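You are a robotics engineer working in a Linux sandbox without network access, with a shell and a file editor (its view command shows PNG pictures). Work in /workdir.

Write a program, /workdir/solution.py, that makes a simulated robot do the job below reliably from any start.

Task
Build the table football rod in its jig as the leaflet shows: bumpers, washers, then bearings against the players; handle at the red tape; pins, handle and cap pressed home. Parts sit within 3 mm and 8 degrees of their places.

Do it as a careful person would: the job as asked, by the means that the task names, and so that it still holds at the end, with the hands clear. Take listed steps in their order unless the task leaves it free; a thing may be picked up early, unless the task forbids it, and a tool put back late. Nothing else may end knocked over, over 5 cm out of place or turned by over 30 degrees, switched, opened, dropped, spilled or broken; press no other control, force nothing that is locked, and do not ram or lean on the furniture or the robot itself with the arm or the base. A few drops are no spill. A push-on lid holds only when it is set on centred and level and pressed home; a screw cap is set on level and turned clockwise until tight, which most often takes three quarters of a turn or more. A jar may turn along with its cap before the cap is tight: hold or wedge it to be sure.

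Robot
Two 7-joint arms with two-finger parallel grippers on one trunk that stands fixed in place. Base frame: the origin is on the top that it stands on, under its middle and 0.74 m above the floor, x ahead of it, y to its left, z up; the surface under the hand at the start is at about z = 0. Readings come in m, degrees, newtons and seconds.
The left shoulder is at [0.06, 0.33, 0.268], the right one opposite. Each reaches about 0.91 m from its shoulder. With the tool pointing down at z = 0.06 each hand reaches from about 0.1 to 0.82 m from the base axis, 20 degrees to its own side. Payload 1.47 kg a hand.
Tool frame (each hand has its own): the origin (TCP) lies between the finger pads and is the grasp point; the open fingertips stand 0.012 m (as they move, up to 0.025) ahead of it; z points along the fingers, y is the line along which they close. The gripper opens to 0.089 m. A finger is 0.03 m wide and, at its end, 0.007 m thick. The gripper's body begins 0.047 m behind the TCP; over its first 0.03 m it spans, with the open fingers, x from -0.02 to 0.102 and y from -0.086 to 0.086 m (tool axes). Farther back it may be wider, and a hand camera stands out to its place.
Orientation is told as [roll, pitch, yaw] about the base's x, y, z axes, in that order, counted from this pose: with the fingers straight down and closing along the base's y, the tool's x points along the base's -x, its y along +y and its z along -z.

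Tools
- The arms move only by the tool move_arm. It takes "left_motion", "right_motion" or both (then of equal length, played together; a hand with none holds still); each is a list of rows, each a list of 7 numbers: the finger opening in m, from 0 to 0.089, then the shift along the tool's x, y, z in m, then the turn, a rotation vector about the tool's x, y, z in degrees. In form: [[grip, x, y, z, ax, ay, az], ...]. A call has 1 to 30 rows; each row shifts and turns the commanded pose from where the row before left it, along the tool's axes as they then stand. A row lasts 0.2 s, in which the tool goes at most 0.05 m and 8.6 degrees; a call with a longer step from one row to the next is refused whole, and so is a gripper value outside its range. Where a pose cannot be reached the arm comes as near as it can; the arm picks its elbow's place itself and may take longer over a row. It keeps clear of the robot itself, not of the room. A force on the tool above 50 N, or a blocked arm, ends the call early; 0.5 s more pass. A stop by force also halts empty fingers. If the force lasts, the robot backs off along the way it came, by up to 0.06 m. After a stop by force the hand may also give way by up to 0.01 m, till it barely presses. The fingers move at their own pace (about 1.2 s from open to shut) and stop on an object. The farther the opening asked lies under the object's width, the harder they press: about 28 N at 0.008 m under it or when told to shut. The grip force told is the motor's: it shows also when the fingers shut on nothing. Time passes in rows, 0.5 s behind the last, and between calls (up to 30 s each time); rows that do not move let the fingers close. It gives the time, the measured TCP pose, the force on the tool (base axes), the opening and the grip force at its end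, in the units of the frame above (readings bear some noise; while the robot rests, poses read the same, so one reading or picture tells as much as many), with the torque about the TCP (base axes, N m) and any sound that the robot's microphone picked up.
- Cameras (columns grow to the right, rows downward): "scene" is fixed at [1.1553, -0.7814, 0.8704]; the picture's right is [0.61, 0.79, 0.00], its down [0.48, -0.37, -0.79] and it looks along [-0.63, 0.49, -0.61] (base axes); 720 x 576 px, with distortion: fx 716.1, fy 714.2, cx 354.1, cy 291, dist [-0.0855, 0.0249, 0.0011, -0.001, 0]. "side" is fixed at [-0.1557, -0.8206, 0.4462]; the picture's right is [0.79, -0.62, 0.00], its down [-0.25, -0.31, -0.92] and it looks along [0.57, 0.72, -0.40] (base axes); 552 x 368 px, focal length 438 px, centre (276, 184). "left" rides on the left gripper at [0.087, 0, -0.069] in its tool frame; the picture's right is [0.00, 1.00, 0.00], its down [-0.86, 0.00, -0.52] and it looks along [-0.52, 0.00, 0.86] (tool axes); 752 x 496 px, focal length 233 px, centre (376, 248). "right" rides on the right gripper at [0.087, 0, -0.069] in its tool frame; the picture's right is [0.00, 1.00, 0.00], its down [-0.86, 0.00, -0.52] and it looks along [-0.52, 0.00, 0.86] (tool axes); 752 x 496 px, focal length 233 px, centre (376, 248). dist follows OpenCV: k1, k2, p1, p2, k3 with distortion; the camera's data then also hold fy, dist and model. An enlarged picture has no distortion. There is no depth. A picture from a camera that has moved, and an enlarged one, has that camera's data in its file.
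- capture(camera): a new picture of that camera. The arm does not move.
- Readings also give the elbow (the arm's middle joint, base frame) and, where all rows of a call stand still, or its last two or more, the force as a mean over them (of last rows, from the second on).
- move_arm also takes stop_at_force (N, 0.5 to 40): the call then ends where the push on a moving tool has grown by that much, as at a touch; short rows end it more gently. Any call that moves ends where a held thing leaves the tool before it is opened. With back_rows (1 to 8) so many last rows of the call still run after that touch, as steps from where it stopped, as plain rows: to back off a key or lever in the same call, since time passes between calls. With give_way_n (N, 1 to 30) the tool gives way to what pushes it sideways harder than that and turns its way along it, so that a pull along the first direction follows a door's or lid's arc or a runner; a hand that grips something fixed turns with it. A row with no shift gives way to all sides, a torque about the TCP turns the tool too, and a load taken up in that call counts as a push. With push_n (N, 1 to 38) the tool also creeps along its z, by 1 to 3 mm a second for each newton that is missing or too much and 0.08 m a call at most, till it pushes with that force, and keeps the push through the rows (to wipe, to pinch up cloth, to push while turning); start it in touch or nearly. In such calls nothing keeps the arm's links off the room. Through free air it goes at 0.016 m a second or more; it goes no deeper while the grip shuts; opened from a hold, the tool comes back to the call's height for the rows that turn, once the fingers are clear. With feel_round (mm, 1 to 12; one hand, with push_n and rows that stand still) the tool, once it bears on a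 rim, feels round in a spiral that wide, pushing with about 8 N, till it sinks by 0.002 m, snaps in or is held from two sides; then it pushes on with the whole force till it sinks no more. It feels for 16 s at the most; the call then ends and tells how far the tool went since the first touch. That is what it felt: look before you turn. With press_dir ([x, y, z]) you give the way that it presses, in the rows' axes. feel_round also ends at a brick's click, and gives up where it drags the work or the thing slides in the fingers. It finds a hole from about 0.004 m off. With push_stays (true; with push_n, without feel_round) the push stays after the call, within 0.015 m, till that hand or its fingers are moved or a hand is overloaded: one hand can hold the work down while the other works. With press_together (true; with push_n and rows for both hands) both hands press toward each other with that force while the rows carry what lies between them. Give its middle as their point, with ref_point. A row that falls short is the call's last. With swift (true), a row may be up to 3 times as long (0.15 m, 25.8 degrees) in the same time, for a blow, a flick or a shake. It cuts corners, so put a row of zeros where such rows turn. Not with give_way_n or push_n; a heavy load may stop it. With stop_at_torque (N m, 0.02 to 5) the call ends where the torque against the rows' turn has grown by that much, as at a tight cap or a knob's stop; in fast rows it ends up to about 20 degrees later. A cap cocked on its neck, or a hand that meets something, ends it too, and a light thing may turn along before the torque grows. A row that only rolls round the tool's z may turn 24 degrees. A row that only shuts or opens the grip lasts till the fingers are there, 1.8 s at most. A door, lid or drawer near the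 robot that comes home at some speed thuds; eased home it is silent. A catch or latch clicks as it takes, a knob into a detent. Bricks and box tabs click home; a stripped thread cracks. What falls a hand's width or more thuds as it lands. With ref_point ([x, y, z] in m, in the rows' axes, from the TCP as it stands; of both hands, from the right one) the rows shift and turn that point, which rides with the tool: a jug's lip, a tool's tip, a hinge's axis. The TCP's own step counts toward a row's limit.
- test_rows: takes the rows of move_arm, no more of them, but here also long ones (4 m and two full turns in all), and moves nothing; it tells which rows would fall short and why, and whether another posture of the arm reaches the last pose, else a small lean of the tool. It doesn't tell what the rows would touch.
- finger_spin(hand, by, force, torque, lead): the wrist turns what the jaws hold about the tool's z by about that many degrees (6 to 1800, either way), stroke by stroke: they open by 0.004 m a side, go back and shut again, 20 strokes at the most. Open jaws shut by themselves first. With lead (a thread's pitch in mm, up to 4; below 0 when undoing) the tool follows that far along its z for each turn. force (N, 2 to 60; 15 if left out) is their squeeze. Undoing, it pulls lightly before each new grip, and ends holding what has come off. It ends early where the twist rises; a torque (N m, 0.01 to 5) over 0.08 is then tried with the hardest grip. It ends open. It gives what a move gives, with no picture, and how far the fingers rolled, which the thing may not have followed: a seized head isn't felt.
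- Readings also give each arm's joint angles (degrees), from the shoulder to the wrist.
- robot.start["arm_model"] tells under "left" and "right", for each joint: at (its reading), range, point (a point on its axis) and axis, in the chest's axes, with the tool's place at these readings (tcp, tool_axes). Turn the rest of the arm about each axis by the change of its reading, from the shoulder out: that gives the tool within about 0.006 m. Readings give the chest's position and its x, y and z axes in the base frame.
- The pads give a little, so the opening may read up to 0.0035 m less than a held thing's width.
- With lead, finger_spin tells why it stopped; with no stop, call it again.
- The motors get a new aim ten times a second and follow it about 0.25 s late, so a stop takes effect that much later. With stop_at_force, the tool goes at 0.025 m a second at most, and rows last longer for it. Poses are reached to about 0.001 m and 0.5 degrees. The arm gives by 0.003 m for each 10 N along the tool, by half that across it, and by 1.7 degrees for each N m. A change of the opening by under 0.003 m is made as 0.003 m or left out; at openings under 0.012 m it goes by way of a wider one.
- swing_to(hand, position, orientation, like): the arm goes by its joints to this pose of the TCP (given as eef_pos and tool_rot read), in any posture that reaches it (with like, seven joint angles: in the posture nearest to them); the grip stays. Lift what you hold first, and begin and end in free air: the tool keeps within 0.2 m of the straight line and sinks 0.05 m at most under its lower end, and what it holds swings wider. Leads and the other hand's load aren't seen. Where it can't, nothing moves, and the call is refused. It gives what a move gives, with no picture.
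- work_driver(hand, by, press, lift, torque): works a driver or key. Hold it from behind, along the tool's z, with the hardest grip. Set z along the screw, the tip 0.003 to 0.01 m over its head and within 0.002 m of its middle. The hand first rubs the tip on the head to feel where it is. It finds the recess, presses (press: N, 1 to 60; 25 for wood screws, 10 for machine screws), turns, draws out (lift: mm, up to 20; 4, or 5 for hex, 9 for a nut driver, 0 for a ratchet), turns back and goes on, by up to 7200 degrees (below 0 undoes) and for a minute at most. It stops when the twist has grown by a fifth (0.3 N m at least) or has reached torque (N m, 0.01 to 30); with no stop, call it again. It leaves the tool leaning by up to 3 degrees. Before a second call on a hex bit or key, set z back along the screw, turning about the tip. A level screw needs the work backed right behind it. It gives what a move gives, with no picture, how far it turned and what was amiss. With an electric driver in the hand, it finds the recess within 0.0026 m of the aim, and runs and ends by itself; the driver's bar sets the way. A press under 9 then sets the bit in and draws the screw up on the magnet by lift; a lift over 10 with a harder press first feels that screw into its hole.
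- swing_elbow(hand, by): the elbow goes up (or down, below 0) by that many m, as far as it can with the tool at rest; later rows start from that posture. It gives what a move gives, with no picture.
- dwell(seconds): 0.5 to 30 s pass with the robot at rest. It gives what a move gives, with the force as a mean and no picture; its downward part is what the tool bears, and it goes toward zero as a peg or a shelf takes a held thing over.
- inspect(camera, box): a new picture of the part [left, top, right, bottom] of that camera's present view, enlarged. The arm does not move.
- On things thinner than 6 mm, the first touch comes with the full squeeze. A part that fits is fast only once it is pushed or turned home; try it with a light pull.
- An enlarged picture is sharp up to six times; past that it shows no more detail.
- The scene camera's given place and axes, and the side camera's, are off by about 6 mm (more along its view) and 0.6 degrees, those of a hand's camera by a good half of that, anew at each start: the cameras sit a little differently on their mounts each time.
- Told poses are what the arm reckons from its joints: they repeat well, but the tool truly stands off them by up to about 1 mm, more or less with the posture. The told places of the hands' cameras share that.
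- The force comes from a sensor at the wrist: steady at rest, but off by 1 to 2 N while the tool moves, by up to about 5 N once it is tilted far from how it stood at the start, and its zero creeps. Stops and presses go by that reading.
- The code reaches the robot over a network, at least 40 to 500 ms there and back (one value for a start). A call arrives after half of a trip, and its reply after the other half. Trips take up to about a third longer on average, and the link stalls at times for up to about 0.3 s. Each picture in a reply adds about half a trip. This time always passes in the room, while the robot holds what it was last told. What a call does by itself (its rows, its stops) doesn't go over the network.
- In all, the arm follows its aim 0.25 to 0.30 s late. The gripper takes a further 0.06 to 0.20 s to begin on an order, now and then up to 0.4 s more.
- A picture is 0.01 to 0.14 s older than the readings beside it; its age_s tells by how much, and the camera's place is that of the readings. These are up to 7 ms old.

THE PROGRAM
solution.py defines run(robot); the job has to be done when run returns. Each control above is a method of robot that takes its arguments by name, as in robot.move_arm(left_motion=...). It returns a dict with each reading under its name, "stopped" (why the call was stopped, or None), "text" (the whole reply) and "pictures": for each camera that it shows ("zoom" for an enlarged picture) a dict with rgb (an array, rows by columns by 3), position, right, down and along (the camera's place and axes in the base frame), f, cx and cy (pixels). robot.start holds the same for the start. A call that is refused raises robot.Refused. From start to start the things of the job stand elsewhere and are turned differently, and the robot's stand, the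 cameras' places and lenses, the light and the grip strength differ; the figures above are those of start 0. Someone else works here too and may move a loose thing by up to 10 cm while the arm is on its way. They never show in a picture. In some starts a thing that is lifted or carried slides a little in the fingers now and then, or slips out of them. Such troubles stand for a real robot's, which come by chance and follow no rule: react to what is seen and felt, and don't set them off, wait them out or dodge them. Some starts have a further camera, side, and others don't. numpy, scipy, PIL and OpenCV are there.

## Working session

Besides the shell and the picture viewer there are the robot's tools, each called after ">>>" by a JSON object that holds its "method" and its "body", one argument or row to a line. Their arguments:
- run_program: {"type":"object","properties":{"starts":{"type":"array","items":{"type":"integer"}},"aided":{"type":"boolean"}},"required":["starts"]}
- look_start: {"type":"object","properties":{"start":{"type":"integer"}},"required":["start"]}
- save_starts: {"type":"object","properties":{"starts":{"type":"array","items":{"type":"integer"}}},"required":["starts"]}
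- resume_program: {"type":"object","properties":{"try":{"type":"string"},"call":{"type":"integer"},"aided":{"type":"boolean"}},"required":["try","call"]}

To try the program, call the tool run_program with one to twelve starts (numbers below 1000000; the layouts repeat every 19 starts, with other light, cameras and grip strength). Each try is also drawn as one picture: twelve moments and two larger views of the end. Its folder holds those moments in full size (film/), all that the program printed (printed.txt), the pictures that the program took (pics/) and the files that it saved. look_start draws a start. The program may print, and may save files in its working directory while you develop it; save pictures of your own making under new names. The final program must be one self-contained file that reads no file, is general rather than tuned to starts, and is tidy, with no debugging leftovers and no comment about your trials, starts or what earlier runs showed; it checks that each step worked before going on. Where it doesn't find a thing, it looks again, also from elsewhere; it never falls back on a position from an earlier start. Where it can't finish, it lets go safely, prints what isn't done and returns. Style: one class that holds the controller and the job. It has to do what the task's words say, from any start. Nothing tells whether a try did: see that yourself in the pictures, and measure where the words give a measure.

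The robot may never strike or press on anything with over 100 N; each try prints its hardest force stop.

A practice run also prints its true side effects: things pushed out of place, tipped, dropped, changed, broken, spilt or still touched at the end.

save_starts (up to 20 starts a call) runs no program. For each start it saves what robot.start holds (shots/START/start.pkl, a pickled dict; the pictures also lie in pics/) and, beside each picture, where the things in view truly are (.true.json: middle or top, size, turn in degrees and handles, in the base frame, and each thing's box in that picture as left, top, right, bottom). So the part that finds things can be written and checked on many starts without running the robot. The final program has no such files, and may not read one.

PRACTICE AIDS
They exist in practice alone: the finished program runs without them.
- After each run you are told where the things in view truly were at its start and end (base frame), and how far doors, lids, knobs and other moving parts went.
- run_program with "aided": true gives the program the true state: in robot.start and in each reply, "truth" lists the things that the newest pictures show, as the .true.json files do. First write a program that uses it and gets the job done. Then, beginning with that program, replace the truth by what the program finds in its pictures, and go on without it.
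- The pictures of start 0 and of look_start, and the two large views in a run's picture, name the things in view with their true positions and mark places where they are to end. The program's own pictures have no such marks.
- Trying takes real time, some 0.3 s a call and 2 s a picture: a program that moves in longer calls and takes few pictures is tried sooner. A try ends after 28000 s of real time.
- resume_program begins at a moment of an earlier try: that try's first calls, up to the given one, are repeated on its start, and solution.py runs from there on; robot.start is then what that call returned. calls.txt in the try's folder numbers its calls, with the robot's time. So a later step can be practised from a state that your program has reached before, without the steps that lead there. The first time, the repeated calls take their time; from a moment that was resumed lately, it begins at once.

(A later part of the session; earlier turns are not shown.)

```bash
cd /workdir && cat src/a_head.py src/b_shapes.py
```

```text
"""Builds the table football rod in its jig with two arms and their hand cameras."""

from itertools import product
from types import SimpleNamespace

import cv2
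import numpy as np
from scipy.optimize import least_squares
from scipy.spatial import ConvexHull
from scipy.spatial.transform import Rotation

HANDS = ("left", "right")
SIDE = {"left": 1.0, "right": -1.0}
OTHER = {"left": "right", "right": "left"}
X, Y, Z = np.eye(3)
MM = 0.001
MAX_OPENING = 0.089


def unit(vector):
    return np.asarray(vector, float) / np.linalg.norm(vector)


def turn(axis, degrees):
    return Rotation.from_rotvec(np.multiply.outer(degrees, unit(axis)), degrees=True).as_matrix()


def heading(vector):
    return np.degrees(np.arctan2(vector[..., 1], vector[..., 0]))


def wrap(degrees, period=360.0):
    return (degrees + period / 2) % period - period / 2


def attitude(yaw, pitch=0.0, roll=0.0):
    """Tool axes as columns. A positive pitch raises the camera's side of the hand."""
    return turn(Z, yaw) @ turn(Y, pitch) @ turn(X, roll) @ np.diag([-1.0, 1.0, -1.0])


def frame(position=(0.0, 0.0, 0.0), axes=np.eye(3)):
    """A pose, or a stack of them, as 4 by 4 matrices."""
    position = np.asarray(position, float)
    pose = np.zeros(np.broadcast_shapes(position.shape[:-1], axes.shape[:-2]) + (4, 4))
    pose[..., :3, :3], pose[..., :3, 3], pose[..., 3, 3] = axes, position, 1.0
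    return pose


def spot(pose):
    return pose[..., :3, 3]


def axis(pose, index):
    return pose[..., :3, index]


def placed(pose, points):
    """Points of a frame, told in the frame that its pose is told in."""
    return np.asarray(points, float) @ np.swapaxes(pose[..., :3, :3], -1, -2) + (
        spot(pose)[..., None, :] if pose.ndim > 2 else spot(pose))


def inverse(pose):
    return np.linalg.inv(pose)


def shifted(pose, offset):
    return frame(offset) @ pose


def turned_about(pose, point, degrees, direction=Z):
    return frame(point, turn(direction, degrees)) @ shifted(pose, -np.asarray(point))


def level_axes(pose):
    return turn(Z, heading(axis(pose, 0)))


def upright(pose):
    return abs(axis(pose, 0)[2]) > 0.9


def angle_between(first, second):
    return float(np.degrees(np.linalg.norm(Rotation.from_matrix(first[:3, :3].T @ second[:3, :3]).as_rotvec())))


def apart(first, second, distance, degrees):
    return np.linalg.norm(spot(first) - spot(second)) > distance or angle_between(first, second) > degrees


def tip_reach(opening):
    """How far the fingertips stand ahead of the TCP at this opening."""
    return float(np.interp(opening, [0.0, 0.016, 0.032, 0.045, 0.06, 0.089],
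                           [0.0241, 0.0249, 0.0246, 0.0235, 0.021, 0.0122]))


def lattice(low, high, spacing):
    """Points on the faces of a box."""
    counts = np.ceil(np.abs(np.subtract(high, low)) / spacing).astype(int) + 1
    lines = [np.linspace(*line) for line in zip(low, high, counts)]
    points = np.stack(np.meshgrid(*lines), -1).reshape(-1, 3)
    return points[(np.isclose(points, low) | np.isclose(points, high)).any(1)]


def hand_cloud(opening):
    """Points on the gripper in the tool frame, and the room that each of them needs."""
    half, tip = opening / 2 / MM, tip_reach(opening) / MM
    finger = [((-11, half, tip - 4), (11, half + 7, tip), (4, 4, 4), 0),
              ((-15, half, tip - 34), (15, half + 7, tip - 4), (4, 8, 8), 0),
              ((-9, half + 7, tip - 42), (9, half + 13.5, tip - 8), (5, 9, 9), 0),
              ((-14, half + 4, tip - 58), (14, half + 22, tip - 42), 14, 2),
              ((-16, 10, -47), (16, 52 + half * 0.6, tip - 58), 20, 3),
              ((-22, 10, -77), (30, 66 + half * 0.45, -47), 26, 4),
              ((30, 12, -100), (102, 46, -50), 25, 4),
              ((-43, 12, -150), (43, 45, -64), 29, 4)]
    points = [lattice(low, high, spacing) for low, high, spacing, _ in finger]
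    room = np.concatenate([np.full(len(part), row[3]) for part, row in zip(points, finger)])
    points = np.concatenate(points)
    return np.concatenate([points, points * [1, -1, 1]]) * MM, np.tile(room, 2) * MM


def project(view, points):
    local = (np.asarray(points, float) - spot(view.pose)) @ view.pose[:3, :3]
    return view.centre + view.f * local[..., :2] / np.maximum(local[..., 2:], 1e-4)


def sight(view, pixels):
    flat = (np.asarray(pixels, float) - view.centre) / view.f
    return np.concatenate([flat, np.ones_like(flat[..., :1])], -1) @ view.pose[:3, :3].T


def on_plane(view, pixels, origin, normal=Z):
    """Where the lines of sight meet a plane."""
    rays, eye = sight(view, pixels), spot(view.pose)
    return eye + rays * (((origin - eye) @ normal) / (rays @ normal))[..., None]


def twist(values):
    """The pose that a shift and a rotation vector stand for."""
    return frame(values[:3], Rotation.from_rotvec(values[3:]).as_matrix())


def told_pose(picture):
    axes = np.column_stack([picture["right"], picture["down"], picture["along"]])
    return frame(picture["position"], Rotation.from_matrix(axes).as_matrix())


def piece(colour, corners, solid=True):
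    """A convex piece of a drawing, from its corners in mm. Markings are not solid."""
    corners = np.array(corners, float) * MM
    return SimpleNamespace(colour=colour, corners=corners, solid=solid, low=corners.min(0), high=corners.max(0),
                           planes=np.unique(ConvexHull(corners).equations.round(7), axis=0))


def block(colour, x, y, z, solid=True):
    x, y, z = [(-side, side) if np.isscalar(side) else side for side in (x, y, z)]
    return piece(colour, [(a, b, c) for a in x for b in y for c in z], solid)


def gap_to(pose, part, point):
    """From the box round a piece to a point, in the piece's axes."""
    local = (point - spot(pose)) @ pose[:3, :3]
    return local - np.clip(local, part.low, part.high)


def circle(radius, count=28):
    angles = np.linspace(0.0, 2 * np.pi, count, endpoint=False)
    return radius * np.column_stack([np.cos(angles), np.sin(angles)])


def turned(colour, profile, z=0.0, y=0.0, solid=True):
    """A piece that is round about x, from pairs of x and radius."""
    return piece(colour, [(x, y + a, z + b) for x, radius in profile for a, b in circle(radius)], solid)


def dot(colour, x, y, z, radius):
    return piece(colour, [(x + a, y + b, z + c) for a, b in circle(radius, 20) for c in (-0.1, 0.1)], False)


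def jaws(profile):
    """The two halves of a V block, from pairs of x and z."""
    return [piece("yellow", [(sign * x, y, z) for x, z in profile for y in (-19.8, 19.8)]) for sign in (-1, 1)]


def corners_of(kind, pose=np.eye(4)):
    return placed(pose, np.concatenate([part.corners for part in DRAWINGS[kind]]))


def extent(kind):
    """The middle of a thing in its own frame, and the radius round it."""
    corners = corners_of(kind)
    middle = (corners.min(0) + corners.max(0)) / 2
    return middle, float(np.linalg.norm(corners - middle, axis=1).max())


def half_length(kind):
    return max(part.high[0] for part in DRAWINGS[kind])


# The kit. Players and chests have their origin under the pin hole and x toward the head; round parts
# have x along their axis, toward the pin's point and toward the mouth of the cap and of the handle.
STATIONS = (-170, 0, 170)
SCREWS = np.array([(x, y, 12.0) for x in (-62.0, 38.0) for y in (-85.0, 85.0)]) * MM
NESTS = [(kind, x, y, wide, long) for x in (-34, 34)
         for kind, y, wide, long in (("bumper", 117, 17, 15), ("washer", 69, 18.5, 6.5), ("bearing", 21, 23.5, 18))]
NESTS += [("cap", 34, -52, 15, 15), ("handle", -34, -80, 19, 59)]
MARKINGS = [turned("red", [(-365, 8.1), (-345, 8.1)], solid=False)] + [dot("black", x, 0, 8, 2.6) for x in STATIONS]
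DRAWINGS = {
    "player": [block("yellow", 20, 15, (0, 6.5)), *jaws([(4.6, 6.5), (4.6, 9.3), (10.2, 15), (20, 15), (20, 6.5)]),
               dot("black", 0, 0, 6.5, 2.8), block("white", (-35.4, -20.7), 12.5, (8, 23.6)),
               block("yellow", (-58.8, -35.4), 8.4, (11, 20)), block("black", (-72.3, -58.8), 10.6, (9.5, 22)),
               turned("skin", [(24, 6), (30, 10), (37.6, 10.2)], 15.5),
               turned("hair", [(37.6, 10.5), (42.5, 9), (46.2, 4)], 15.5)],
    "chest": [*jaws([(4.6, 8), (4.6, 5.6), (10.2, 0), (19.8, 0), (19.8, 8)]), block("yellow", 19.8, 14.8, (8, 13.7)),
              dot("black", 0, 0, 13.7, 2.9), block("white", 18.8, (8, 12), (13.6, 13.8), False),
              block("white", 18.8, (-12, -8), (13.6, 13.8), False)],
    "pin": [turned("black", [(-4, 5.3), (-3.2, 6), (4, 6)]), turned("steel", [(4, 2.15), (31.3, 2.15), (33, 1)])],
    "bumper": [turned("black", [(-11, 13), (11, 13)])],
    "washer": [turned("white", [(-2.5, 14.5), (2.5, 14.5)])],
    "bearing": [turned("blue", [(-14, 19.6), (-10.8, 19.6)]), turned("blue", [(-10.8, 14), (10.8, 14)]),
                turned("blue", [(10.8, 19.6), (14, 19.6)])],
    "cap": [turned("grey", [(-10.8, 11.1), (10.8, 11.1)])],
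    "handle": [turned("black", [(-54.5, 14.8), (54.5, 14.8)])],
    "rod": [turned("steel", [(x, 7.9), (x + 110, 7.9)]) for x in range(-440, 440, 110)] + MARKINGS,
    "markings": MARKINGS,
    "gleam": [turned("steel", [(x, 6.4), (x + 55, 6.4)]) for x in range(-440, 440, 55)] + MARKINGS[:1],
    "rest": [block("wood", 15, 25, (0, 14))] + [block("wood", x, 10, (14, 26)) for x in ((-15, -9), (9, 15))],
    "jig": [block("wood", (-73, 60), 215, (0, 12))]
           + [block("wood", 24, (y - 19, y + 19), (12, 30)) for y in STATIONS]
           + [block("wood", (51, 59), (y - 10, y + 10), (12, 47)) for y in STATIONS],
    "screw": [dot("screw", 0, 0, 0, 4)],
    "tray": [block("wood", 66, 142, (0, 6))]
            + [block("wood", (x - wide, x + wide), (y - long, y + long), (6, 11)) for _, x, y, wide, long in NESTS],
    "pin block": [block("wood", 14, 58, (0, 20))] + [dot("black", 0, y, 20, 3) for y in (-36, 0, 36)]
                 + [dot("screw", 0, y, 20, 4) for y in (-51, 51)],
    "dish": [piece("white", [(x + 22 * np.sign(x), y + 22 * np.sign(y), z) for x, y in circle(10, 18) @ turn(Z, 5)[:2, :2]
                             for z in (2, 18)]),
             turned("white", [(x, y) for x, y in circle(17.5, 18) if y > 1], 20.5)],
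    "leaflet": [piece("white", [(x, y, z) for x, z in ((0, 0), (148, 264), (148, 0)) for y in (-210, 210)])],
}
COLOURS = {"table": (112, 74, 68), "wood": (187, 152, 95), "yellow": (215, 180, 45), "white": (225, 225, 225),
           "black": (24, 21, 21), "blue": (50, 90, 170), "grey": (130, 130, 133), "steel": (150, 145, 145),
           "screw": (150, 150, 155), "skin": (225, 175, 140), "hair": (55, 38, 32), "red": (200, 40, 35)}
SHADES = {"washer": (0.0, 0.35, 0.65)}

# How many of each there are, the mark of a sure match, and the patch that gives one away: its colours,
# its size and its place on the thing (mm).
KIT = {kind: SimpleNamespace(count=count, sure=sure, colours=colours.split(), size=size, patch=patch)
       for kind, count, sure, colours, size, patch in (
           ("jig", 1, 0.4, "wood", (133, 430), (-6.5, 0, 12)),
           ("leaflet", 1, 0.5, "white", (30, 400), (15, 0, 20)),
           ("tray", 1, 0.4, "wood", (132, 284), (0, 0, 6)),
           ("rod", 1, 0.4, "red", (14, 18), (-355, 0, 0)),
           ("player", 3, 0.36, "yellow wood", (34, 34), (0, 0, 10)),
           ("chest", 3, 0.36, "yellow wood white", (38, 38), (0, 0, 10)),
           ("pin block", 1, 0.45, "wood", (28, 116), (0, 0, 20)),
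           ("rest", 2, 0.45, "wood", (30, 50), (0, 0, 14)),
           ("dish", 1, 0.4, "white grey", (60, 60), (0, 0, 18)),
           ("bearing", 2, 0.45, "blue", (28, 28), (0, 0, 0)),
           ("handle", 1, 0.5, "black", (100, 100), (0, 0, 0)),
           ("bumper", 2, 0.6, "black", (22, 22), (0, 0, 0)),
           ("washer", 2, 0.55, "white grey", (14, 14), (0, 0, 0)),
           ("cap", 1, 0.42, "grey", (18, 18), (0, 0, 0)),
           ("pin", 3, 0.58, "black", (9, 9), (0, 0, 0)))}
FIXTURES = ("jig", "leaflet", "tray", "pin block", "rest", "dish")
IN_TRAY = ("bumper", "washer", "bearing", "cap", "handle")

# For the larger things, the turns that are tried (to either side, and their step) and the shifts (m).
SWEEPS = {"jig": (12.0, 1.5, 0.02), "leaflet": (9.0, 3.0, 0.08), "tray": (12.0, 2.0, 0.02), "rod": (6.0, 0.5, 0.006),
          "pin block": (12.0, 4.0, 0.012), "rest": (6.0, 6.0, 0.018), "dish": (45.0, 10.0, 0.01),
          "handle": (180.0, 10.0, 0.02)}

# How the parts lie when they are the right way up, and how those stand that have fallen on an end.
LIES = {kind: frame() for kind in KIT}
LIES.update({kind: frame(Z * DRAWINGS[kind][0].high[2], turn(Z, -90.0 if kind == "cap" else 90.0)) for kind in IN_TRAY},
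            pin=frame(Z * 0.0065, turn(Y, 8.0)), rod=frame(Z * 0.022, turn(Z, 90.0)))
UPENDED = {kind: frame(Z * half_length(kind), turn(Y, 90.0)) for kind in IN_TRAY[:4]}
END_FOR_END = frame(axes=turn(Z, 180.0))

# Ways to take a part that lies with its x level: the closing line's turn from its y, its width there,
# the gripped spot along x and up, how far the tips pass it, the least height of the tips over the
# table (all mm), the hand's pitches, how far off the pad's middle the spot may be, and a demerit.
# A part sits exactly in the jaws only in the way without demerit; the others serve to fetch it out.
LEANS = (0, -15, 15, -30, 30)
GRIPS = {
    "player": [(0, 40, (0, 10), 7, 1.5, LEANS, 0, 0.0), (0, 25, (-39, 16), 7, 1.5, LEANS[:3], 0, 0.15),
               (0, 21, (-66, 16), 7, 1.5, LEANS, 8, 0.4)],
    "chest": [(0, 30, (0, 12), 3.2, 8.8, (0,), 0, 0.0), (0, 40, (0, 5), 4, 1, LEANS, 8, 0.1),
              (90, 40, (0, 7), 5, 1, LEANS, 8, 0.1)],
    "pin": [(0, 12, (0, 0), 5, 0.8, (-8, 0, -15), 0, 0.0), (0, 4.3, (24, 0), 2.4, 0.8, LEANS[:3], 0, 0.3),
            (0, 4.3, (29, 0), 1.8, 0.8, LEANS[3:], 0, 0.35)]
           + [(yaw, 12, (0, 0), 3.2, 0.8, LEANS + (-45, 45), 8, 0.1 + abs(yaw) / 120) for yaw in (0, 15, -15, 30, -30)]
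           + [(yaw, 8.4, (0, -0.6), -2.0, 0.8, (0, -10, 10, -16, 16, -21, 21, -26, 26, -32, 32, -38, 38), 10.5,
               0.3 + abs(yaw - 90) / 100) for yaw in range(66, 115, 6)],
    "bumper": [(0, 26, (0, 0), 6, 1.5, LEANS, 0, 0.0)],
    "washer": [(0, 29, (0, 0), 7, 1.5, LEANS, 0, 0.0)],
    "bearing": [(0, 39, (0, 0), 9, 1.5, LEANS, 0, 0.0)],
    "cap": [(0, 22, (0, 0), 5, 1.5, LEANS, 0, 0.0)],
    "handle": [(0, 30, (0, 0), 7, 1.5, LEANS, 0, 0.0)],
}
UPENDED_GRIPS = {kind: [(yaw, GRIPS[kind][0][1], (0, 0), depth, 0.8, (-20, -30), aside, 0.0) for yaw in range(0, 180, 30)]
                 for kind, depth, aside in (("bumper", 5, 0), ("washer", 2, 9), ("bearing", 9, 0), ("cap", 5, 0))}
SQUEEZE = {"bumper": 0.003}
HOVER = 0.05
DESCENT = (0.009, 0.018, 0.028, 0.04)
ARM_ROOM = 0.128
FAIR, TIGHT = 0.2, 0.12

# Places in the jig and on the rod (m): heights over the table, and distances from the rod's middle.
PLAYER_FLOOR, ROD_HEIGHT, CHEST_TOP = 0.030, 0.0455, 0.060
ROD_END = 0.440
SEATS = {"bumper": 0.201, "washer": 0.2145, "bearing": 0.231, "cap": 0.435, "handle": 0.425}
THREAD = {"bumper": 0.026, "washer": 0.02, "bearing": 0.03, "cap": 0.0145, "handle": 0.066}
ON_ROD = (3, 0.5, 0.3, 0, 0.5, 0.5)
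FINGER_EDGE = 0.015
FINGERTIP = ((-0.015, 0.004), (-0.011, 0.0), (0.011, 0.0), (0.015, 0.004))
PRESS, PUSH_FITS = 34.0, 5
GIVE = 0.0003
PECKS = ((0, 0), (0, 1.3), (0, -1.3), (-1.3, 0), (1.3, 0), (0, 2.6), (0, -2.6), (-1.3, 1.3), (-1.3, -1.3), (1.3, 1.3),
         (1.3, -1.3), (-2.6, 0), (2.6, 0))

# Where the hands stand to look over the table: how far ahead, how far to their sides, and their pitch.
YAWS, SLANTS = range(0, 360, 30), (0.0, 15.0, 30.0)
STANDS = ((0.42, 0.25, 12.0), (0.25, 0.18, 0.0))
OTHER_STANDS = ((0.34, 0.14, 12.0), (0.42, 0.42, 12.0), (0.26, 0.34, 0.0))
```

```bash
cd /workdir && cat src/b_sight.py
```

```text
def tone(rgb):
    """Brightness and two hues on a log scale, on which light and colour cast only add a constant."""
    mix = np.array([[0.2, 1.0, 0.0], [0.2, -1.0, 1.0], [0.2, 0.0, -1.0]], np.float32)
    return np.log(np.asarray(rgb, np.float32) + 10.0) @ mix


TONES = {name: tone(rgb) for name, rgb in COLOURS.items()}
MAIN_COLOURS = ["table", "wood", "yellow", "white", "black", "blue", "grey", "red"]
CELL = 0.002


def likeness(seen, expected):
    """1 where a contrast is the expected one, 0 where there is none, below 0 where it is opposite."""
    return 2.0 * (seen * expected).sum(-1) / ((seen ** 2).sum(-1) + (expected ** 2).sum(-1) + 1e-6)


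def sample(image, pixels):
    flat = pixels.reshape(pixels.shape[0], -1, 2).astype(np.float32)
    values = cv2.remap(image, flat[..., 0], flat[..., 1], cv2.INTER_LINEAR, borderMode=cv2.BORDER_REPLICATE)
    return values.reshape(*pixels.shape[:-1], -1)


def depth_of(view, points):
    return (points - spot(view.pose)) @ axis(view.pose, 2)


def in_view(view, points, margin=2.0):
    pixels = project(view, points)
    return ((pixels > margin) & (pixels < view.size - margin)).all(-1) & (depth_of(view, points) > 0.02)


def first_hits(view, pixels, solids):
    """Which of the solids, pairs of a pose and a piece, each line of sight meets first; -1 for none."""
    rays, eye = sight(view, pixels), spot(view.pose)
    rays /= np.linalg.norm(rays, axis=1, keepdims=True)
    nearest, owner = np.full(len(rays), np.inf), np.full(len(rays), -1)
    for index, (pose, part) in enumerate(solids):
        middle = placed(pose, (part.low + part.high) / 2) - eye
        close = np.flatnonzero(middle @ middle - (rays @ middle) ** 2 < ((part.high - part.low) ** 2).sum() / 4)
        if len(close):
            normals = part.planes[:, :3] @ pose[:3, :3].T
            slopes = rays[close] @ normals.T + 1e-12
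            ways = (normals @ (spot(pose) - eye) - part.planes[:, 3]) / slopes
            enter = np.where(slopes < 0, ways, 0.0).max(1)
            hit = (enter < np.where(slopes > 0, ways, np.inf).min(1)) & (enter < nearest[close])
            nearest[close[hit]], owner[close[hit]] = enter[hit], index
    return owner


def outline(view, kind, pose, scenery=()):
    """The edges that a thing shows in a view: points in its frame, outward normals in the picture,
    pixels to the metre, and the contrasts across them for each of its shades and each ground behind."""
    pieces = DRAWINGS[kind]
    spacing = np.clip(np.linalg.norm(pieces[0].high - pieces[0].low) / 40, 0.0008, 0.005)
    points, normals, owners = [np.zeros((0, 3))], [np.zeros((0, 2))], [np.zeros(0, int)]
    for index, part in enumerate(pieces):
        corners = placed(pose, part.corners)
        if depth_of(view, corners).min() < 0.02:
            continue
        pixels = project(view, corners)
        ring = cv2.convexHull(pixels.astype(np.float32), returnPoints=False)[:, 0]
        after = np.roll(ring, -1)
        sides = pixels[after] - pixels[ring]
        lengths = np.linalg.norm(sides, axis=1) + 1e-9
        ends = np.cumsum(lengths)
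        count = max(12, int(ends[-1] * depth_of(view, corners).mean() / view.f / spacing))
        along = (np.arange(count) + 0.5) * ends[-1] / count
        side = np.searchsorted(ends, along)
        share = ((ends[side] - along) / lengths[side])[:, None]
        points.append(part.corners[ring[side]] * share + part.corners[after[side]] * (1 - share))
        normals.append(sides[side][:, ::-1] * [1, -1] / lengths[side, None])
        owners.append(np.full(count, index))
    points, normals, owners = map(np.concatenate, (points, normals, owners))
    shown = in_view(view, placed(pose, points))
    points, normals, owners = points[shown], normals[shown], owners[shown]
    pixels = project(view, placed(pose, points))
    scale = view.f / depth_of(view, placed(pose, points))
    solids = [(pose, part) for part in pieces] + list(scenery) + view.hidden
    step = normals * scale[:, None] * 0.0004
    inner, outer = first_hits(view, np.concatenate([pixels - step, pixels + step]), solids).reshape(2, -1)
    tones = np.array([TONES[part.colour] for _, part in solids] + [TONES["table"]])
    ground = np.where((outer < 0)[:, None], TONES["wood"], tones[outer])
    contrasts = np.stack([tones[owners] - X * shade - behind for shade in SHADES.get(kind, (0.0,))
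                          for behind in (tones[outer], ground)], 1)
    kept = (inner == owners) & (outer < len(solids) - len(view.hidden)) & (np.linalg.norm(contrasts[:, 0], axis=1) > 0.2)
    return SimpleNamespace(points=points[kept], normals=normals[kept], scale=scale[kept], contrasts=contrasts[kept],
                           share=kept.sum() / max(1, kept.sum() + (~shown).sum()))


def agreement(image, edges, pixels, across):
    """How well the picture shows the edges' contrasts at pixels, given as edges by trials by 2."""
    step = (edges.normals * np.maximum(1.2, across * edges.scale)[:, None])[:, None]
    seen = sample(image, pixels - step) - sample(image, pixels + step)
    return likeness(seen[:, :, None], edges.contrasts[:, None]).max(2)


def search(view, kind, poses, reach, scenery=(), plane=(X, Y)):
    """The best match among poses that are each shifted within a plane by up to a reach, and its score."""
    step = max(0.0015, reach / 8)
    line = np.arange(-reach, reach + 1e-6, step)
    shifts = np.stack(np.meshgrid(line, line), -1).reshape(-1, 2)
    best = poses[0], -1.0
    for pose in poses:
        edges = outline(view, kind, pose, scenery)
        if len(edges.points) >= 10:
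            points = placed(pose, edges.points)
            pixels = project(view, points)
            slopes = np.stack([project(view, points + way * 0.001) - pixels for way in plane], 1) / 0.001
            scores = agreement(view.tones, edges, pixels[:, None] + shifts @ slopes, step).mean(0)
            scores *= min(1.0, edges.share + 0.3)
            if scores.max() > best[1]:
                best = shifted(pose, shifts[scores.argmax()] @ np.array(plane)), float(scores.max())
    return best


def trace(view, edges, pose, reach):
    """Where the picture shows each edge, within a reach of its place, and how surely."""
    offsets = np.linspace(-reach, reach, 25)
    pixels = project(view, placed(pose, edges.points))[:, None] + (
        edges.normals * edges.scale[:, None])[:, None] * offsets[:, None]
    step = (edges.normals * np.maximum(0.8, 0.00025 * edges.scale)[:, None])[:, None]
    slope = np.linalg.norm(sample(view.smooth, pixels - step) - sample(view.smooth, pixels + step), axis=2)
    sure = np.maximum(agreement(view.tones, edges, pixels, 0.0008), 0.0)
    merit = np.sqrt(slope) * sure ** 2 * np.exp(-0.3 * (offsets / reach) ** 2)
    near = np.abs(offsets - offsets[merit.argmax(1)][:, None]) <= np.maximum(0.0005, 1.5 / edges.scale)[:, None]
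    weights = near * slope ** 4 + 1e-9
    weights /= weights.sum(1, keepdims=True)
    return (pixels * weights[..., None]).sum(1), (sure * weights).sum(1)


def fit(views, kind, pose, spread, scenery=(), axes=np.eye(3), reach=0.003):
    """Fits a thing's pose to its edges in some views; returns the pose and a mark from 0 to 1.

    The spread tells how far it may be off along and about the axes, in mm and degrees."""
    sigma = np.array(spread, float) * ([MM] * 3 + [np.pi / 180] * 3)
    pivot = frame(spot(pose), axes)
    values = np.zeros(6)

    def moved(values):
        return pivot @ twist(values * sigma) @ inverse(pivot) @ pose

    def misses(trial, found):
        return np.concatenate([((project(view, placed(trial, edges.points)) - pixels) * edges.normals).sum(1)
                               / edges.scale for view, edges, pixels, _ in found])

    for width in np.geomspace(reach, 0.0012, 3 if reach < 0.005 else 5):
        found = [(view, outline(view, kind, moved(values), scenery)) for view in views]
        found = [(view, edges, *trace(view, edges, moved(values), width)) for view, edges in found if len(edges.points)]
        if sum(len(edges.points) for _, edges, _, _ in found) < 10:
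            return pose, 0.0
        sure = np.concatenate([row[3] for row in found])
        for _ in range(4):
            miss = misses(moved(values), found)
            slopes = np.column_stack([(misses(moved(values + 0.01 * step), found) - miss) / 0.01 if free else 0 * miss
                                      for step, free in zip(np.eye(6), sigma)])
            weights = sure ** 2 / (1.0 + (miss / (width / 3)) ** 2) * 12.0 / len(miss) / 0.0003 ** 2
            values -= np.linalg.solve(slopes.T * weights @ slopes + np.eye(6), slopes.T @ (weights * miss) + values)
    loose = 0.0005 + 0.5 / np.concatenate([edges.scale for _, edges, _, _ in found])
    return moved(values), float(np.mean(sure / (1.0 + (misses(moved(values), found) / loose) ** 4)))


def level_grid(height):
    """Points of a level plane over all that the arms reach."""
    grid = np.stack(np.meshgrid(np.arange(0.0, 0.72, CELL), np.arange(-0.72, 0.72, CELL), indexing="ij"), -1)
    return np.dstack([grid, np.full(grid.shape[:2], height)])


def colour_names(view):
    """Which of the main colours each pixel of a wide view has, judged beside the table's."""
    points = level_grid(0.0)[30:250:3, 90:-90:3].reshape(-1, 3)
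    shown = np.append(project(view, points[in_view(view, points)]), [view.centre], 0)
    seen = sample(view.smooth, shown[None])[0]
    darker = seen[np.argsort(seen.sum(1))[len(seen) // 10:len(seen) * 6 // 10 + 1]]
    gain = np.median(darker, 0) * 1.06 / COLOURS["table"]
    palette = tone(np.minimum(gain * [COLOURS[name] for name in MAIN_COLOURS], 255.0))
    return np.argmin([((view.tones - entry) ** 2).sum(2) for entry in palette], 0)


def mosaic(views, colours, height):
    """How surely each point of a level plane shows one of some colours."""
    grid = level_grid(height)
    total, weights = np.zeros(grid.shape[:2]), np.full(grid.shape[:2], 0.002)
    for view in views:
        if view.names is None:
            view.names = colour_names(view)
        rays = grid - spot(view.pose)
        weight = in_view(view, grid) * (rays[..., 2] ** 2 / (rays ** 2).sum(-1)) ** 2
        total += weight * sample(np.float32(np.isin(MAIN_COLOURS, colours))[view.names], project(view, grid))[..., 0]
        weights += weight
    return total / weights


def table_top(views):
    """Which points of the level grid lie over the table."""
    shown = cv2.morphologyEx(np.uint8(mosaic(views, ["table"], 0.0) > 0.5), cv2.MORPH_OPEN, np.ones((9, 9)))
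    _, labels, stats, _ = cv2.connectedComponentsWithStats(shown)
    large = np.flatnonzero(stats[:, cv2.CC_STAT_AREA] * CELL ** 2 > 0.02)[1:]
    return cv2.fillConvexPoly(np.zeros_like(shown), cv2.convexHull(cv2.findNonZero(np.uint8(np.isin(labels, large)))), 1) > 0


def patches(views, colours, size, height, area):
    """Places on a level plane that show a patch of these colours and this size, the clearest first."""
    inner = np.round(np.array(size[::-1]) / CELL / 2).astype(int) * 2 + 1
    outer = inner + 2 * max(3, inner.min() // 4)
    shown = mosaic(views, colours, height) * area
    middle = cv2.blur(shown, inner.tolist())
    border = (cv2.blur(shown, outer.tolist()) * outer.prod() - middle * inner.prod()) / (outer.prod() - inner.prod())
    score = cv2.GaussianBlur(middle - border * (1.0 if min(size) < 0.04 else 0.5), (0, 0), 0.7)
    peaks = (score >= cv2.dilate(score, np.ones(np.maximum(inner[::-1], 7)))) & (score > 0.05)
    return level_grid(height)[peaks][np.argsort(-score[peaks])]


def finger_pieces(opening):
    """The fingers as they hide things from the hand's own camera."""
    half, tip = opening / 2 / MM, tip_reach(opening) / MM
    return [block("black", x, (sign * near, sign * far), z) for sign in (-1, 1) for x, near, far, z in (
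        (15.5, half - 0.3, half + 7.5, (tip - 40, tip + 0.5)), (10, half, half + 14.5, (tip - 44, tip - 7)),
        (17, half + 1, half + 30, (tip - 70, tip - 34)))]


def make_view(picture, pose, hidden, hand=None):
    smooth = cv2.GaussianBlur(picture["rgb"], (0, 0), 0.9).astype(np.float32)
    return SimpleNamespace(smooth=smooth, tones=tone(smooth), f=picture["f"], pose=pose, hidden=hidden,
                           hand=hand, names=None,
                           centre=np.array([picture["cx"], picture["cy"]]) - 0.5,
                           size=np.array(smooth.shape[1::-1], float))
```

```bash
cd /workdir && cat src/c_motion.py
```

```text
class Trouble(Exception):
    """The job cannot go on. Its argument says why."""


class Lost(Exception):
    """A thing has left the fingers. Its argument is that thing."""


class Blocked(Exception):
    """An arm did not get to where it was sent."""


class RodBuilder:
    """Drives the robot and does the job. Lengths are in m, angles in degrees, forces in N."""

    def __init__(self, robot):
        self.robot = robot
        self.state = robot.start
        self.arms = robot.start["arm_model"]
        self.chest = np.array(robot.start["chest position"])
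        self.bias = {hand: np.zeros(3) for hand in HANDS}
        self.aim = {hand: self.pose(hand) for hand in HANDS}
        self.opening = {hand: min(MAX_OPENING, self.width(hand)) for hand in HANDS}
        self.shoulder = {hand: self.chest + self.arms[hand]["point"][0] for hand in HANDS}
        self.mount, self.lens = {}, {}
        for hand in HANDS:
            picture = robot.start["pictures"][hand]
            tool = frame(spot(self.pose(hand)), np.array(self.arms[hand]["tool_axes"]).T)
            self.mount[hand] = inverse(tool) @ told_pose(picture)
            self.lens[hand] = picture["f"], np.array([picture["cx"], picture["cy"]]), picture["rgb"].shape[1::-1]
        self.mount_error = {hand: np.eye(4) for hand in HANDS}
        self.things = []
        self.table = None
        self.held = {hand: None for hand in HANDS}
        self.snaps = 0
        self.setbacks = []
        self.walls = [(frame(self.chest * [1, 1, 0]), block("grey", 45, 45, (0, 600)))]
        self.walls += [(frame(self.shoulder[hand] * [1, 1, 0], turn(Z, yaw)), block("white", half, half, (0, top)))
                       for hand in HANDS for yaw in (0.0, 30.0, 60.0) for half, top in ((45, 330), (52, 12))]

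    # ------------------------------------------------------------------ readings

    def read(self, reply):
        self.state = reply
        self.snaps += sum(line.count("snap") for line in reply["text"].splitlines() if line.startswith("heard"))

    def pose(self, hand):
        roll, pitch, yaw = self.state[hand + "_tool_rot"]
        return frame(self.state[hand + "_eef_pos"] - self.bias[hand], attitude(yaw, pitch, roll))

    def joints(self, hand):
        return np.array(self.state[hand + "_joint angles"], float)

    def width(self, hand):
        return self.state[hand + "_grip_width"]

    def force(self, hand):
        return np.array(self.state[hand + "_contact_force"])

    def held_pose(self, hand):
        return self.pose(hand) @ inverse(self.held[hand][1])

    def mind_hold(self):
        """Fingers that reach the opening asked for hold nothing."""
        for hand in HANDS:
            if self.held[hand] and self.width(hand) < self.opening[hand] + 0.0007:
                thing = self.held[hand][0]
                thing.pose, self.held[hand] = self.held_pose(hand), None
                raise Lost(thing)

    # ------------------------------------------------------------------ kinematics and clearance

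    def chain(self, hand, angles):
        """The tool's poses, and each joint's point and axis, for rows of joint angles."""
        arm = self.arms[hand]
        pose = frame(np.tile(self.chest, (len(angles), 1)))
        points, spins = [], []
        for point, spin, change in zip(arm["point"], arm["axis"], (angles - arm["at"]).T):
            points.append(placed(pose, [point])[:, 0])
            spins.append(pose[:, :3, :3] @ unit(spin))
            swing = turn(spin, change)
            pose = pose @ frame(point - swing @ point, swing)
        tool = Rotation.from_matrix(np.array(arm["tool_axes"]).T).as_matrix()
        return pose @ frame(arm["tcp"], tool), np.stack(points, 1), np.stack(spins, 1)

    def postures(self, hand, poses, seeds=None):
        """Joint angles with the elbow up for tool poses, and the degrees left to the nearest stop."""
        if seeds is None:
            seeds = np.tile([0.0, 0.0, 0.0, 125.0, 0.0, 55.0, 0.0], (len(poses), 1))
            wrist = spot(poses) - 0.2 * axis(poses, 2) - self.shoulder[hand]
            seeds[:, 0] = heading(wrist) * self.arms[hand]["axis"][0][2]
            tool, _, spins = self.chain(hand, seeds)
            across = np.einsum("ni,ni->n", np.cross(axis(tool, 1), axis(poses, 1)), spins[:, 6])
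            seeds[:, 6] = np.degrees(np.arctan2(across, np.einsum("ni,ni->n", axis(tool, 1), axis(poses, 1))))
        angles = np.array(seeds, float)
        low, high = np.array(self.arms[hand]["range"]).T
        for _ in range(30):
            tool, points, spins = self.chain(hand, angles)
            tilt = Rotation.from_matrix(poses[:, :3, :3] @ tool[:, :3, :3].swapaxes(1, 2)).as_rotvec()
            error = np.hstack([spot(poses) - spot(tool), 0.3 * tilt])
            lever = np.concatenate([np.cross(spins, spot(tool)[:, None] - points), 0.3 * spins], 2)
            solver = lever @ np.linalg.inv(lever.swapaxes(1, 2) @ lever + 1e-4 * np.eye(6))
            wish = np.radians(angles) * [0, 0, -0.5, 0, 0, 0, 0]
            rest = error - np.einsum("nji,nj->ni", lever, wish)
            step = wish + np.einsum("nji,ni->nj", solver, rest)
            angles += np.degrees(step / np.maximum(1.0, np.abs(step).max(1, keepdims=True) / 0.4))
            angles[:, 6] = wrap(angles[:, 6])
            angles[:, :6] = np.clip(angles[:, :6], low[:6], high[:6])
        spare = np.minimum(angles - low, high - angles)
        spare[:, 3] = np.minimum(spare[:, 3], angles[:, 3] - 25.0)
        return angles, np.where(np.linalg.norm(error, axis=1) < 0.002, spare.min(1), -90.0)

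    def pieces(self, skip=()):
        """The pieces of all known things that no hand holds, each with its thing's pose."""
        skip = [thing.name for thing in skip] + [held[0].name for held in self.held.values() if held]
        return [(thing.pose, part) for thing in self.things if thing.name not in skip for part in DRAWINGS[thing.kind]]

    def clearance(self, clouds, room, skip=(), enough=0.03):
        """How much more than its room each cloud of points keeps from the things in the room."""
        least = np.full(len(clouds), enough)
        reach = enough + np.max(room)
        low, high = clouds.min(1) - reach, clouds.max(1) + reach
        for pose, part in self.walls + self.pieces(skip):
            middle, half = placed(pose, (part.low + part.high) / 2), (part.high - part.low) / 2
            extent = np.abs(pose[:3, :3]) @ half
            near = ((middle + extent > low) & (middle - extent < high)).all(1)
            if part.solid and near.any():
                local = (clouds[near] - spot(pose)) @ pose[:3, :3]
                outside = np.maximum(part.low - local, local - part.high)
                distance = np.sqrt((np.maximum(outside, 0.0) ** 2).sum(2)) + np.minimum(outside.max(2), 0.0)
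                if len(part.planes) == 5:
                    distance = np.maximum(distance, (local @ part.planes[:, :3].T + part.planes[:, 3]).max(2))
                least[near] = np.minimum(least[near], (distance - room).min(1))
        return least

    def arm_clearance(self, hand, angles, opening, skip=(), load=()):
        """The same for the forearm, the hand and points that the hand carries, with the table and the parked arm."""
        tool, points, spins = self.chain(hand, angles)
        local, room = hand_cloud(opening)
        local = np.concatenate([local, np.reshape(load, (-1, 3))])
        room = np.concatenate([room, np.zeros(len(load))])
        elbow, wrist, flange = points[:, 3], points[:, 5], spot(tool) - 0.24 * axis(tool, 2)
        links = [elbow + (wrist - elbow) * share for share in np.linspace(0.3, 1.0, 7)]
        links += [flange, flange + 0.05 * axis(tool, 2), flange + 0.09 * axis(tool, 2)]
        clouds = np.concatenate([placed(tool, local), np.stack(links, 1)], 1)
        room = np.concatenate([room, np.full(len(links), 0.058)])
        over_table = (clouds[:, :, 2] - room)[:, room > 0].min(1)
        aside = clouds - self.shoulder[OTHER[hand]]
        aside -= np.maximum(aside[..., 2:], 0.0) * [-0.3, SIDE[hand] * 0.67, 0.0]
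        from_other = (np.linalg.norm(aside[..., :2], axis=2) - room).min(1) - ARM_ROOM
        return np.min([self.clearance(clouds, room, skip), over_table, from_other], 0)

    def rate(self, hand, poses, opening, skip=(), ample=0.006):
        """Marks tool poses, with the way down to them, from 1 (roomy and well in reach) to below 0 (not possible)."""
        angles, spare = self.postures(hand, poses)
        marks = np.minimum((spare - 4.0) / 14.0, 1.0)
        able = marks > 0
        if able.any():
            free, (cloud, room) = self.arm_clearance(hand, angles[able], opening, skip), hand_cloud(opening)
            for rise in DESCENT:
                clouds = placed(poses[able][free > 0], cloud) + Z * rise
                free[free > 0] = np.minimum(free[free > 0], self.clearance(clouds, room, skip, ample))
            free = np.minimum(free / ample, 1.0)
            marks[able] = np.minimum(marks[able], free) * 0.8 + 0.1 * (marks[able] + free) * (free > 0)
        for pose, share in (setback[1:] for setback in self.setbacks if setback[0] == hand):
            alike = (np.linalg.norm((spot(poses) - spot(pose)) * [1, 1, 0.4], axis=1) < 0.035) & (
                (poses[:, :3, :3] * pose[:3, :3]).sum((1, 2)) > 2.9)
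            marks[alike & (marks > 0)] *= share
        return marks

    # ------------------------------------------------------------------ moves

    def rows(self, hand, goal, step, least=1):
        """Rows that lead from the present aim to a pose along a straight line."""
        change = inverse(self.aim[hand]) @ goal
        spin = Rotation.from_matrix(change[:3, :3]).as_rotvec(degrees=True)
        count = int(np.ceil(max(least, np.linalg.norm(spot(change)) / step, np.linalg.norm(spin) / 8.0)))
        shifts = Rotation.from_rotvec(-np.outer(np.arange(count) / count, spin), degrees=True).apply(spot(change)) / count
        return [[self.opening[hand], *map(float, shift), *map(float, spin / count)] for shift in shifts]

    def still(self, hand, count=1):
        return [[self.opening[hand]] + [0.0] * 6] * count

    def play(self, motions, **options):
        """Plays the rows of one or both hands. Returns False if they did not run to their end."""
        length = max(len(rows) for rows in motions.values())
        motions = {hand: rows + self.still(hand, length - len(rows)) for hand, rows in motions.items()}
        for start in range(0, length, 30):
            part = {hand: rows[start:start + 30] for hand, rows in motions.items()}
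            self.read(self.robot.move_arm(**{hand + "_motion": rows for hand, rows in part.items()}, **options))
            cut = bool(self.state["stopped"]) or "out of reach" in self.state["text"]
            missed = []
            for hand, rows in part.items():
                before = after = self.aim[hand]
                for row in rows:
                    after = after @ twist([*row[1:4], *np.radians(row[4:])])
                way = spot(after) - spot(before)
                if f"{hand} hand out of reach" in self.state["text"] and apart(after, self.pose(hand), 0.003, 3.0):
                    missed.append((hand, after, 0.0))
                if cut and "on the row's line" in self.state["text"] and np.linalg.norm(way) > 1e-6:
                    after = shifted(before, unit(way) * ((spot(self.pose(hand)) - spot(before)) @ unit(way)))
                elif cut or "push_n" in options or "give_way_n" in options:
                    after = self.pose(hand)
                slack = 0.004 + 3 * GIVE * np.linalg.norm(self.force(hand))
                self.aim[hand] = after if np.linalg.norm(spot(after) - spot(self.pose(hand))) < slack else self.pose(hand)
            self.mind_hold()
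            if missed:
                self.setbacks += missed
                raise Blocked("a pose is out of reach")
            if cut:
                return False
        return True

    def move_all(self, poses, step=0.02, rest=0, **options):
        """Moves one hand or both to their poses, so that they arrive together."""
        count = max(len(self.rows(hand, pose, step)) for hand, pose in poses.items())
        return self.play({hand: self.rows(hand, pose, step, count) + self.still(hand, rest) for hand, pose in poses.items()},
                         **options)

    def move(self, hand, pose, step=0.04, **options):
        return self.move_all({hand: pose}, step, **options)

    def shift(self, hand, offset, **options):
        return self.move(hand, shifted(self.aim[hand], offset), **options)

    def shift_both(self, offset, **options):
        return self.move_all({hand: shifted(self.aim[hand], offset) for hand in HANDS}, **options)

    def press(self, goals, ways, force, snaps=1):
        """Pushes tools on along their ways in short steps, in line with their goals and keeping pace with each
        other, till all bear the force or so many snaps are heard. Eases off, and returns how short they stayed."""
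        zero, snaps = {hand: self.force(hand) for hand in goals}, self.snaps + snaps
        for _ in range(50):
            errors = {hand: spot(goal) - spot(self.pose(hand)) for hand, goal in goals.items()}
            short = {hand: errors[hand] @ ways[hand] for hand in goals}
            felt = {hand: self.force(hand) - zero[hand] for hand in goals}
            least = min(-felt[hand] @ ways[hand] for hand in goals)
            if least > force - 1.0 or self.snaps >= snaps or np.mean(list(short.values())) < -0.006:
                break
            steps = {hand: 0.75 * GIVE * (ways[hand] * min(force + 1.0, least + 5.0) + felt[hand])
                     + 0.5 * (errors[hand] - ways[hand] * short[hand]) for hand in goals}
            if not self.move_all({hand: shifted(self.aim[hand], steps[hand]) for hand in goals}):
                break
        self.move_all({hand: shifted(self.pose(hand), -ways[hand] * 0.003) for hand in goals}, step=0.0005)
        self.move_all({hand: shifted(self.aim[hand], -ways[hand] * 0.007) for hand in goals}, step=0.004)
        return short

    def settle(self, hand, pose, within=0.0005):
        """Moves to a pose and takes out what the joints' friction leaves of the way."""
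        self.move(hand, pose, step=0.02, rest=1)
        for _ in range(6):
            error = spot(pose) - spot(self.pose(hand))
            if np.linalg.norm(error) < within or np.linalg.norm(error) > 0.004:
                break
            self.shift(hand, error * 0.5)

    def set_grip(self, hand, opening):
        self.opening[hand] = float(np.clip(opening, 0.0, MAX_OPENING))
        self.play({hand: self.still(hand)})

    def grip_both(self, opening):
        self.opening = {hand: opening for hand in HANDS}
        self.play({hand: self.still(hand) for hand in HANDS})

    def swing(self, hand, pose, angles):
        roll, pitch, yaw = Rotation.from_matrix(pose[:3, :3] @ np.diag([-1.0, 1.0, -1.0])).as_euler("xyz", degrees=True)
        try:
            self.read(self.robot.swing_to(hand=hand, position=(spot(pose) + self.bias[hand]).tolist(),
                                          orientation=[roll, pitch, yaw], like=angles.tolist()))
        except self.robot.Refused:
            return self.move(hand, pose)
        self.aim[hand] = self.pose(hand) if self.state["stopped"] else pose
        self.mind_hold()
        return not self.state["stopped"]

    def route(self, hand, goal):
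        """Postures that lead to a goal posture with the arm and its load clear of the room."""
        ends = np.array([self.joints(hand), goal])
        poses = self.chain(hand, ends)[0]
        load = ()
        if self.held[hand]:
            thing, grasp = self.held[hand]
            load = placed(inverse(grasp), np.concatenate([lattice(part.low, part.high, 0.03)
                                                          for part in DRAWINGS[thing.kind] if part.solid]))
        wanted = min(0.02, self.arm_clearance(hand, ends, self.opening[hand], load=load).min() - 0.002)
        best = -np.inf, None
        for rise, hub in ((0, 0), (0, 0.12), (0.04, 0), (0.04, 0.16), (0.1, 0), (0.08, 0.22), (0.15, 0.3)):
            stops = list(ends)
            if rise:
                raised, spare = self.postures(hand, shifted(poses, Z * rise), ends)
                stops[1:1] = list(raised[spare > 0])
            if hub:
                middle = ends.mean(0)[None]
                pose = self.chain(hand, middle)[0]
                outward = (spot(pose)[0] - self.shoulder[hand]) * [1, 1, 0]
                pose[0, :3, 3] += unit(outward) * (np.clip(np.linalg.norm(outward), 0.27, 0.42) - np.linalg.norm(outward))
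                pose[0, 2, 3] = max(hub, spot(poses)[:, 2].mean())
                middle, spare = self.postures(hand, pose, middle)
                stops[len(stops) // 2:len(stops) // 2] = list(middle[spare > 0])
            way = np.concatenate([np.linspace(a, b, 3 + int(np.abs(b - a).max() / 4)) for a, b in zip(stops, stops[1:])])
            free = self.arm_clearance(hand, way, self.opening[hand], load=load).min()
            if free > best[0]:
                best = free, stops
            if free >= wanted:
                break
        return best[1]

    def travel(self, hand, pose):
        """Goes through free air to a pose, by the joints, in hops that stay near a checked path."""
        stops = self.route(hand, self.postures(hand, pose[None])[0][0])
        hops = []
        for first, last in zip(stops, stops[1:]):
            count = int(np.ceil(np.max(np.abs(last - first) / [50, 50, 50, 60, 90, 90, 170])))
            hops += list(np.linspace(first, last, max(count, 1) + 1)[1:])
        try:
            for angles, via in zip(hops, [*self.chain(hand, np.array(hops))[0][:-1], pose]):
                if not self.swing(hand, via, angles):
                    raise Blocked("an arm was stopped on its way")
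        except Blocked:
            self.setbacks.append((hand, pose, 0.0))
            raise
        self.play({hand: self.still(hand)})

    def park(self, hand):
        pose = frame(self.shoulder[hand] * [1, 1, 0] + [0.12, SIDE[hand] * 0.27, 0.27], attitude(180 + SIDE[hand] * 60))
        if apart(self.pose(hand), pose, 0.02, 10.0):
            self.travel(hand, pose)

    # ------------------------------------------------------------------ cameras

    def camera(self, hand, pose=None):
        """The whole view that the hand's camera has with the tool at a pose, without a picture."""
        f, centre, size = self.lens[hand]
        pose = self.pose(hand) if pose is None else pose
        return SimpleNamespace(f=f, centre=centre - 0.5, size=np.array(size, float),
                               pose=pose @ self.mount[hand] @ self.mount_error[hand])

    def enlarge(self, hand, box):
        picture = self.robot.inspect(camera=hand, box=[int(round(edge)) for edge in box])["pictures"]["zoom"]
        pose = shifted(told_pose(picture) @ self.mount_error[hand], -self.bias[hand])
        return make_view(picture, pose, [(self.pose(hand), part) for part in finger_pieces(self.width(hand))], hand)

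    def snap(self, hand, point, span):
        """An enlarged picture of a region, span wide, round a point."""
        camera = self.camera(hand)
        depth = max((point - spot(camera.pose)) @ axis(camera.pose, 2), 0.03)
        half = np.minimum(max(40.0, camera.f * span / depth / 2), camera.size / 2)
        middle = np.clip(project(camera, point), half, camera.size - half)
        return self.enlarge(hand, [*(middle - half), *(middle + half)])

    def viewpoint(self, hand, point, distance, yaw, slant=0.0):
        """Tool poses whose camera sees a point from this far, slant degrees off the plumb line."""
        axes = attitude(yaw, 12.0 - slant)
        line = axes @ turn(Y, -12.0) @ Z
        return frame(point - line * distance - axes @ spot(self.mount[hand]), axes)

    def visit(self, point, distance, yaws=YAWS, slants=SLANTS):
        """Brings the camera of the hand that suits best over a point; from other sides or from farther off
        only where it must. Returns that hand, or None."""
        stands = [(distance, yaw, slant, 0.1 * rank) for rank, slant in enumerate(slants) for yaw in yaws]
        stands += [(distance + more, yaw, slant, 0.6 + 2.0 * more + slant / 300)
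                   for more, slant, yaw in product((0.0, 0.07), SLANTS, YAWS)]
        options = []
        for hand in HANDS:
            poses = np.array([self.viewpoint(hand, point, *stand[:3]) for stand in stands])
            effort = np.abs(self.postures(hand, poses)[0] - self.joints(hand)).max(1) / 1000
            marks = self.rate(hand, poses, self.opening[hand], ample=0.02)
            options += [(mark - cost - stand[3], hand, pose)
                        for mark, cost, stand, pose in zip(marks, effort, stands, poses) if mark > 0]
        if not options:
            return None
        _, hand, pose = max(options, key=lambda option: option[0])
        self.park(OTHER[hand])
        try:
            self.travel(hand, pose)
        except Blocked:
            return self.visit(point, distance, yaws, slants)
        return hand
```

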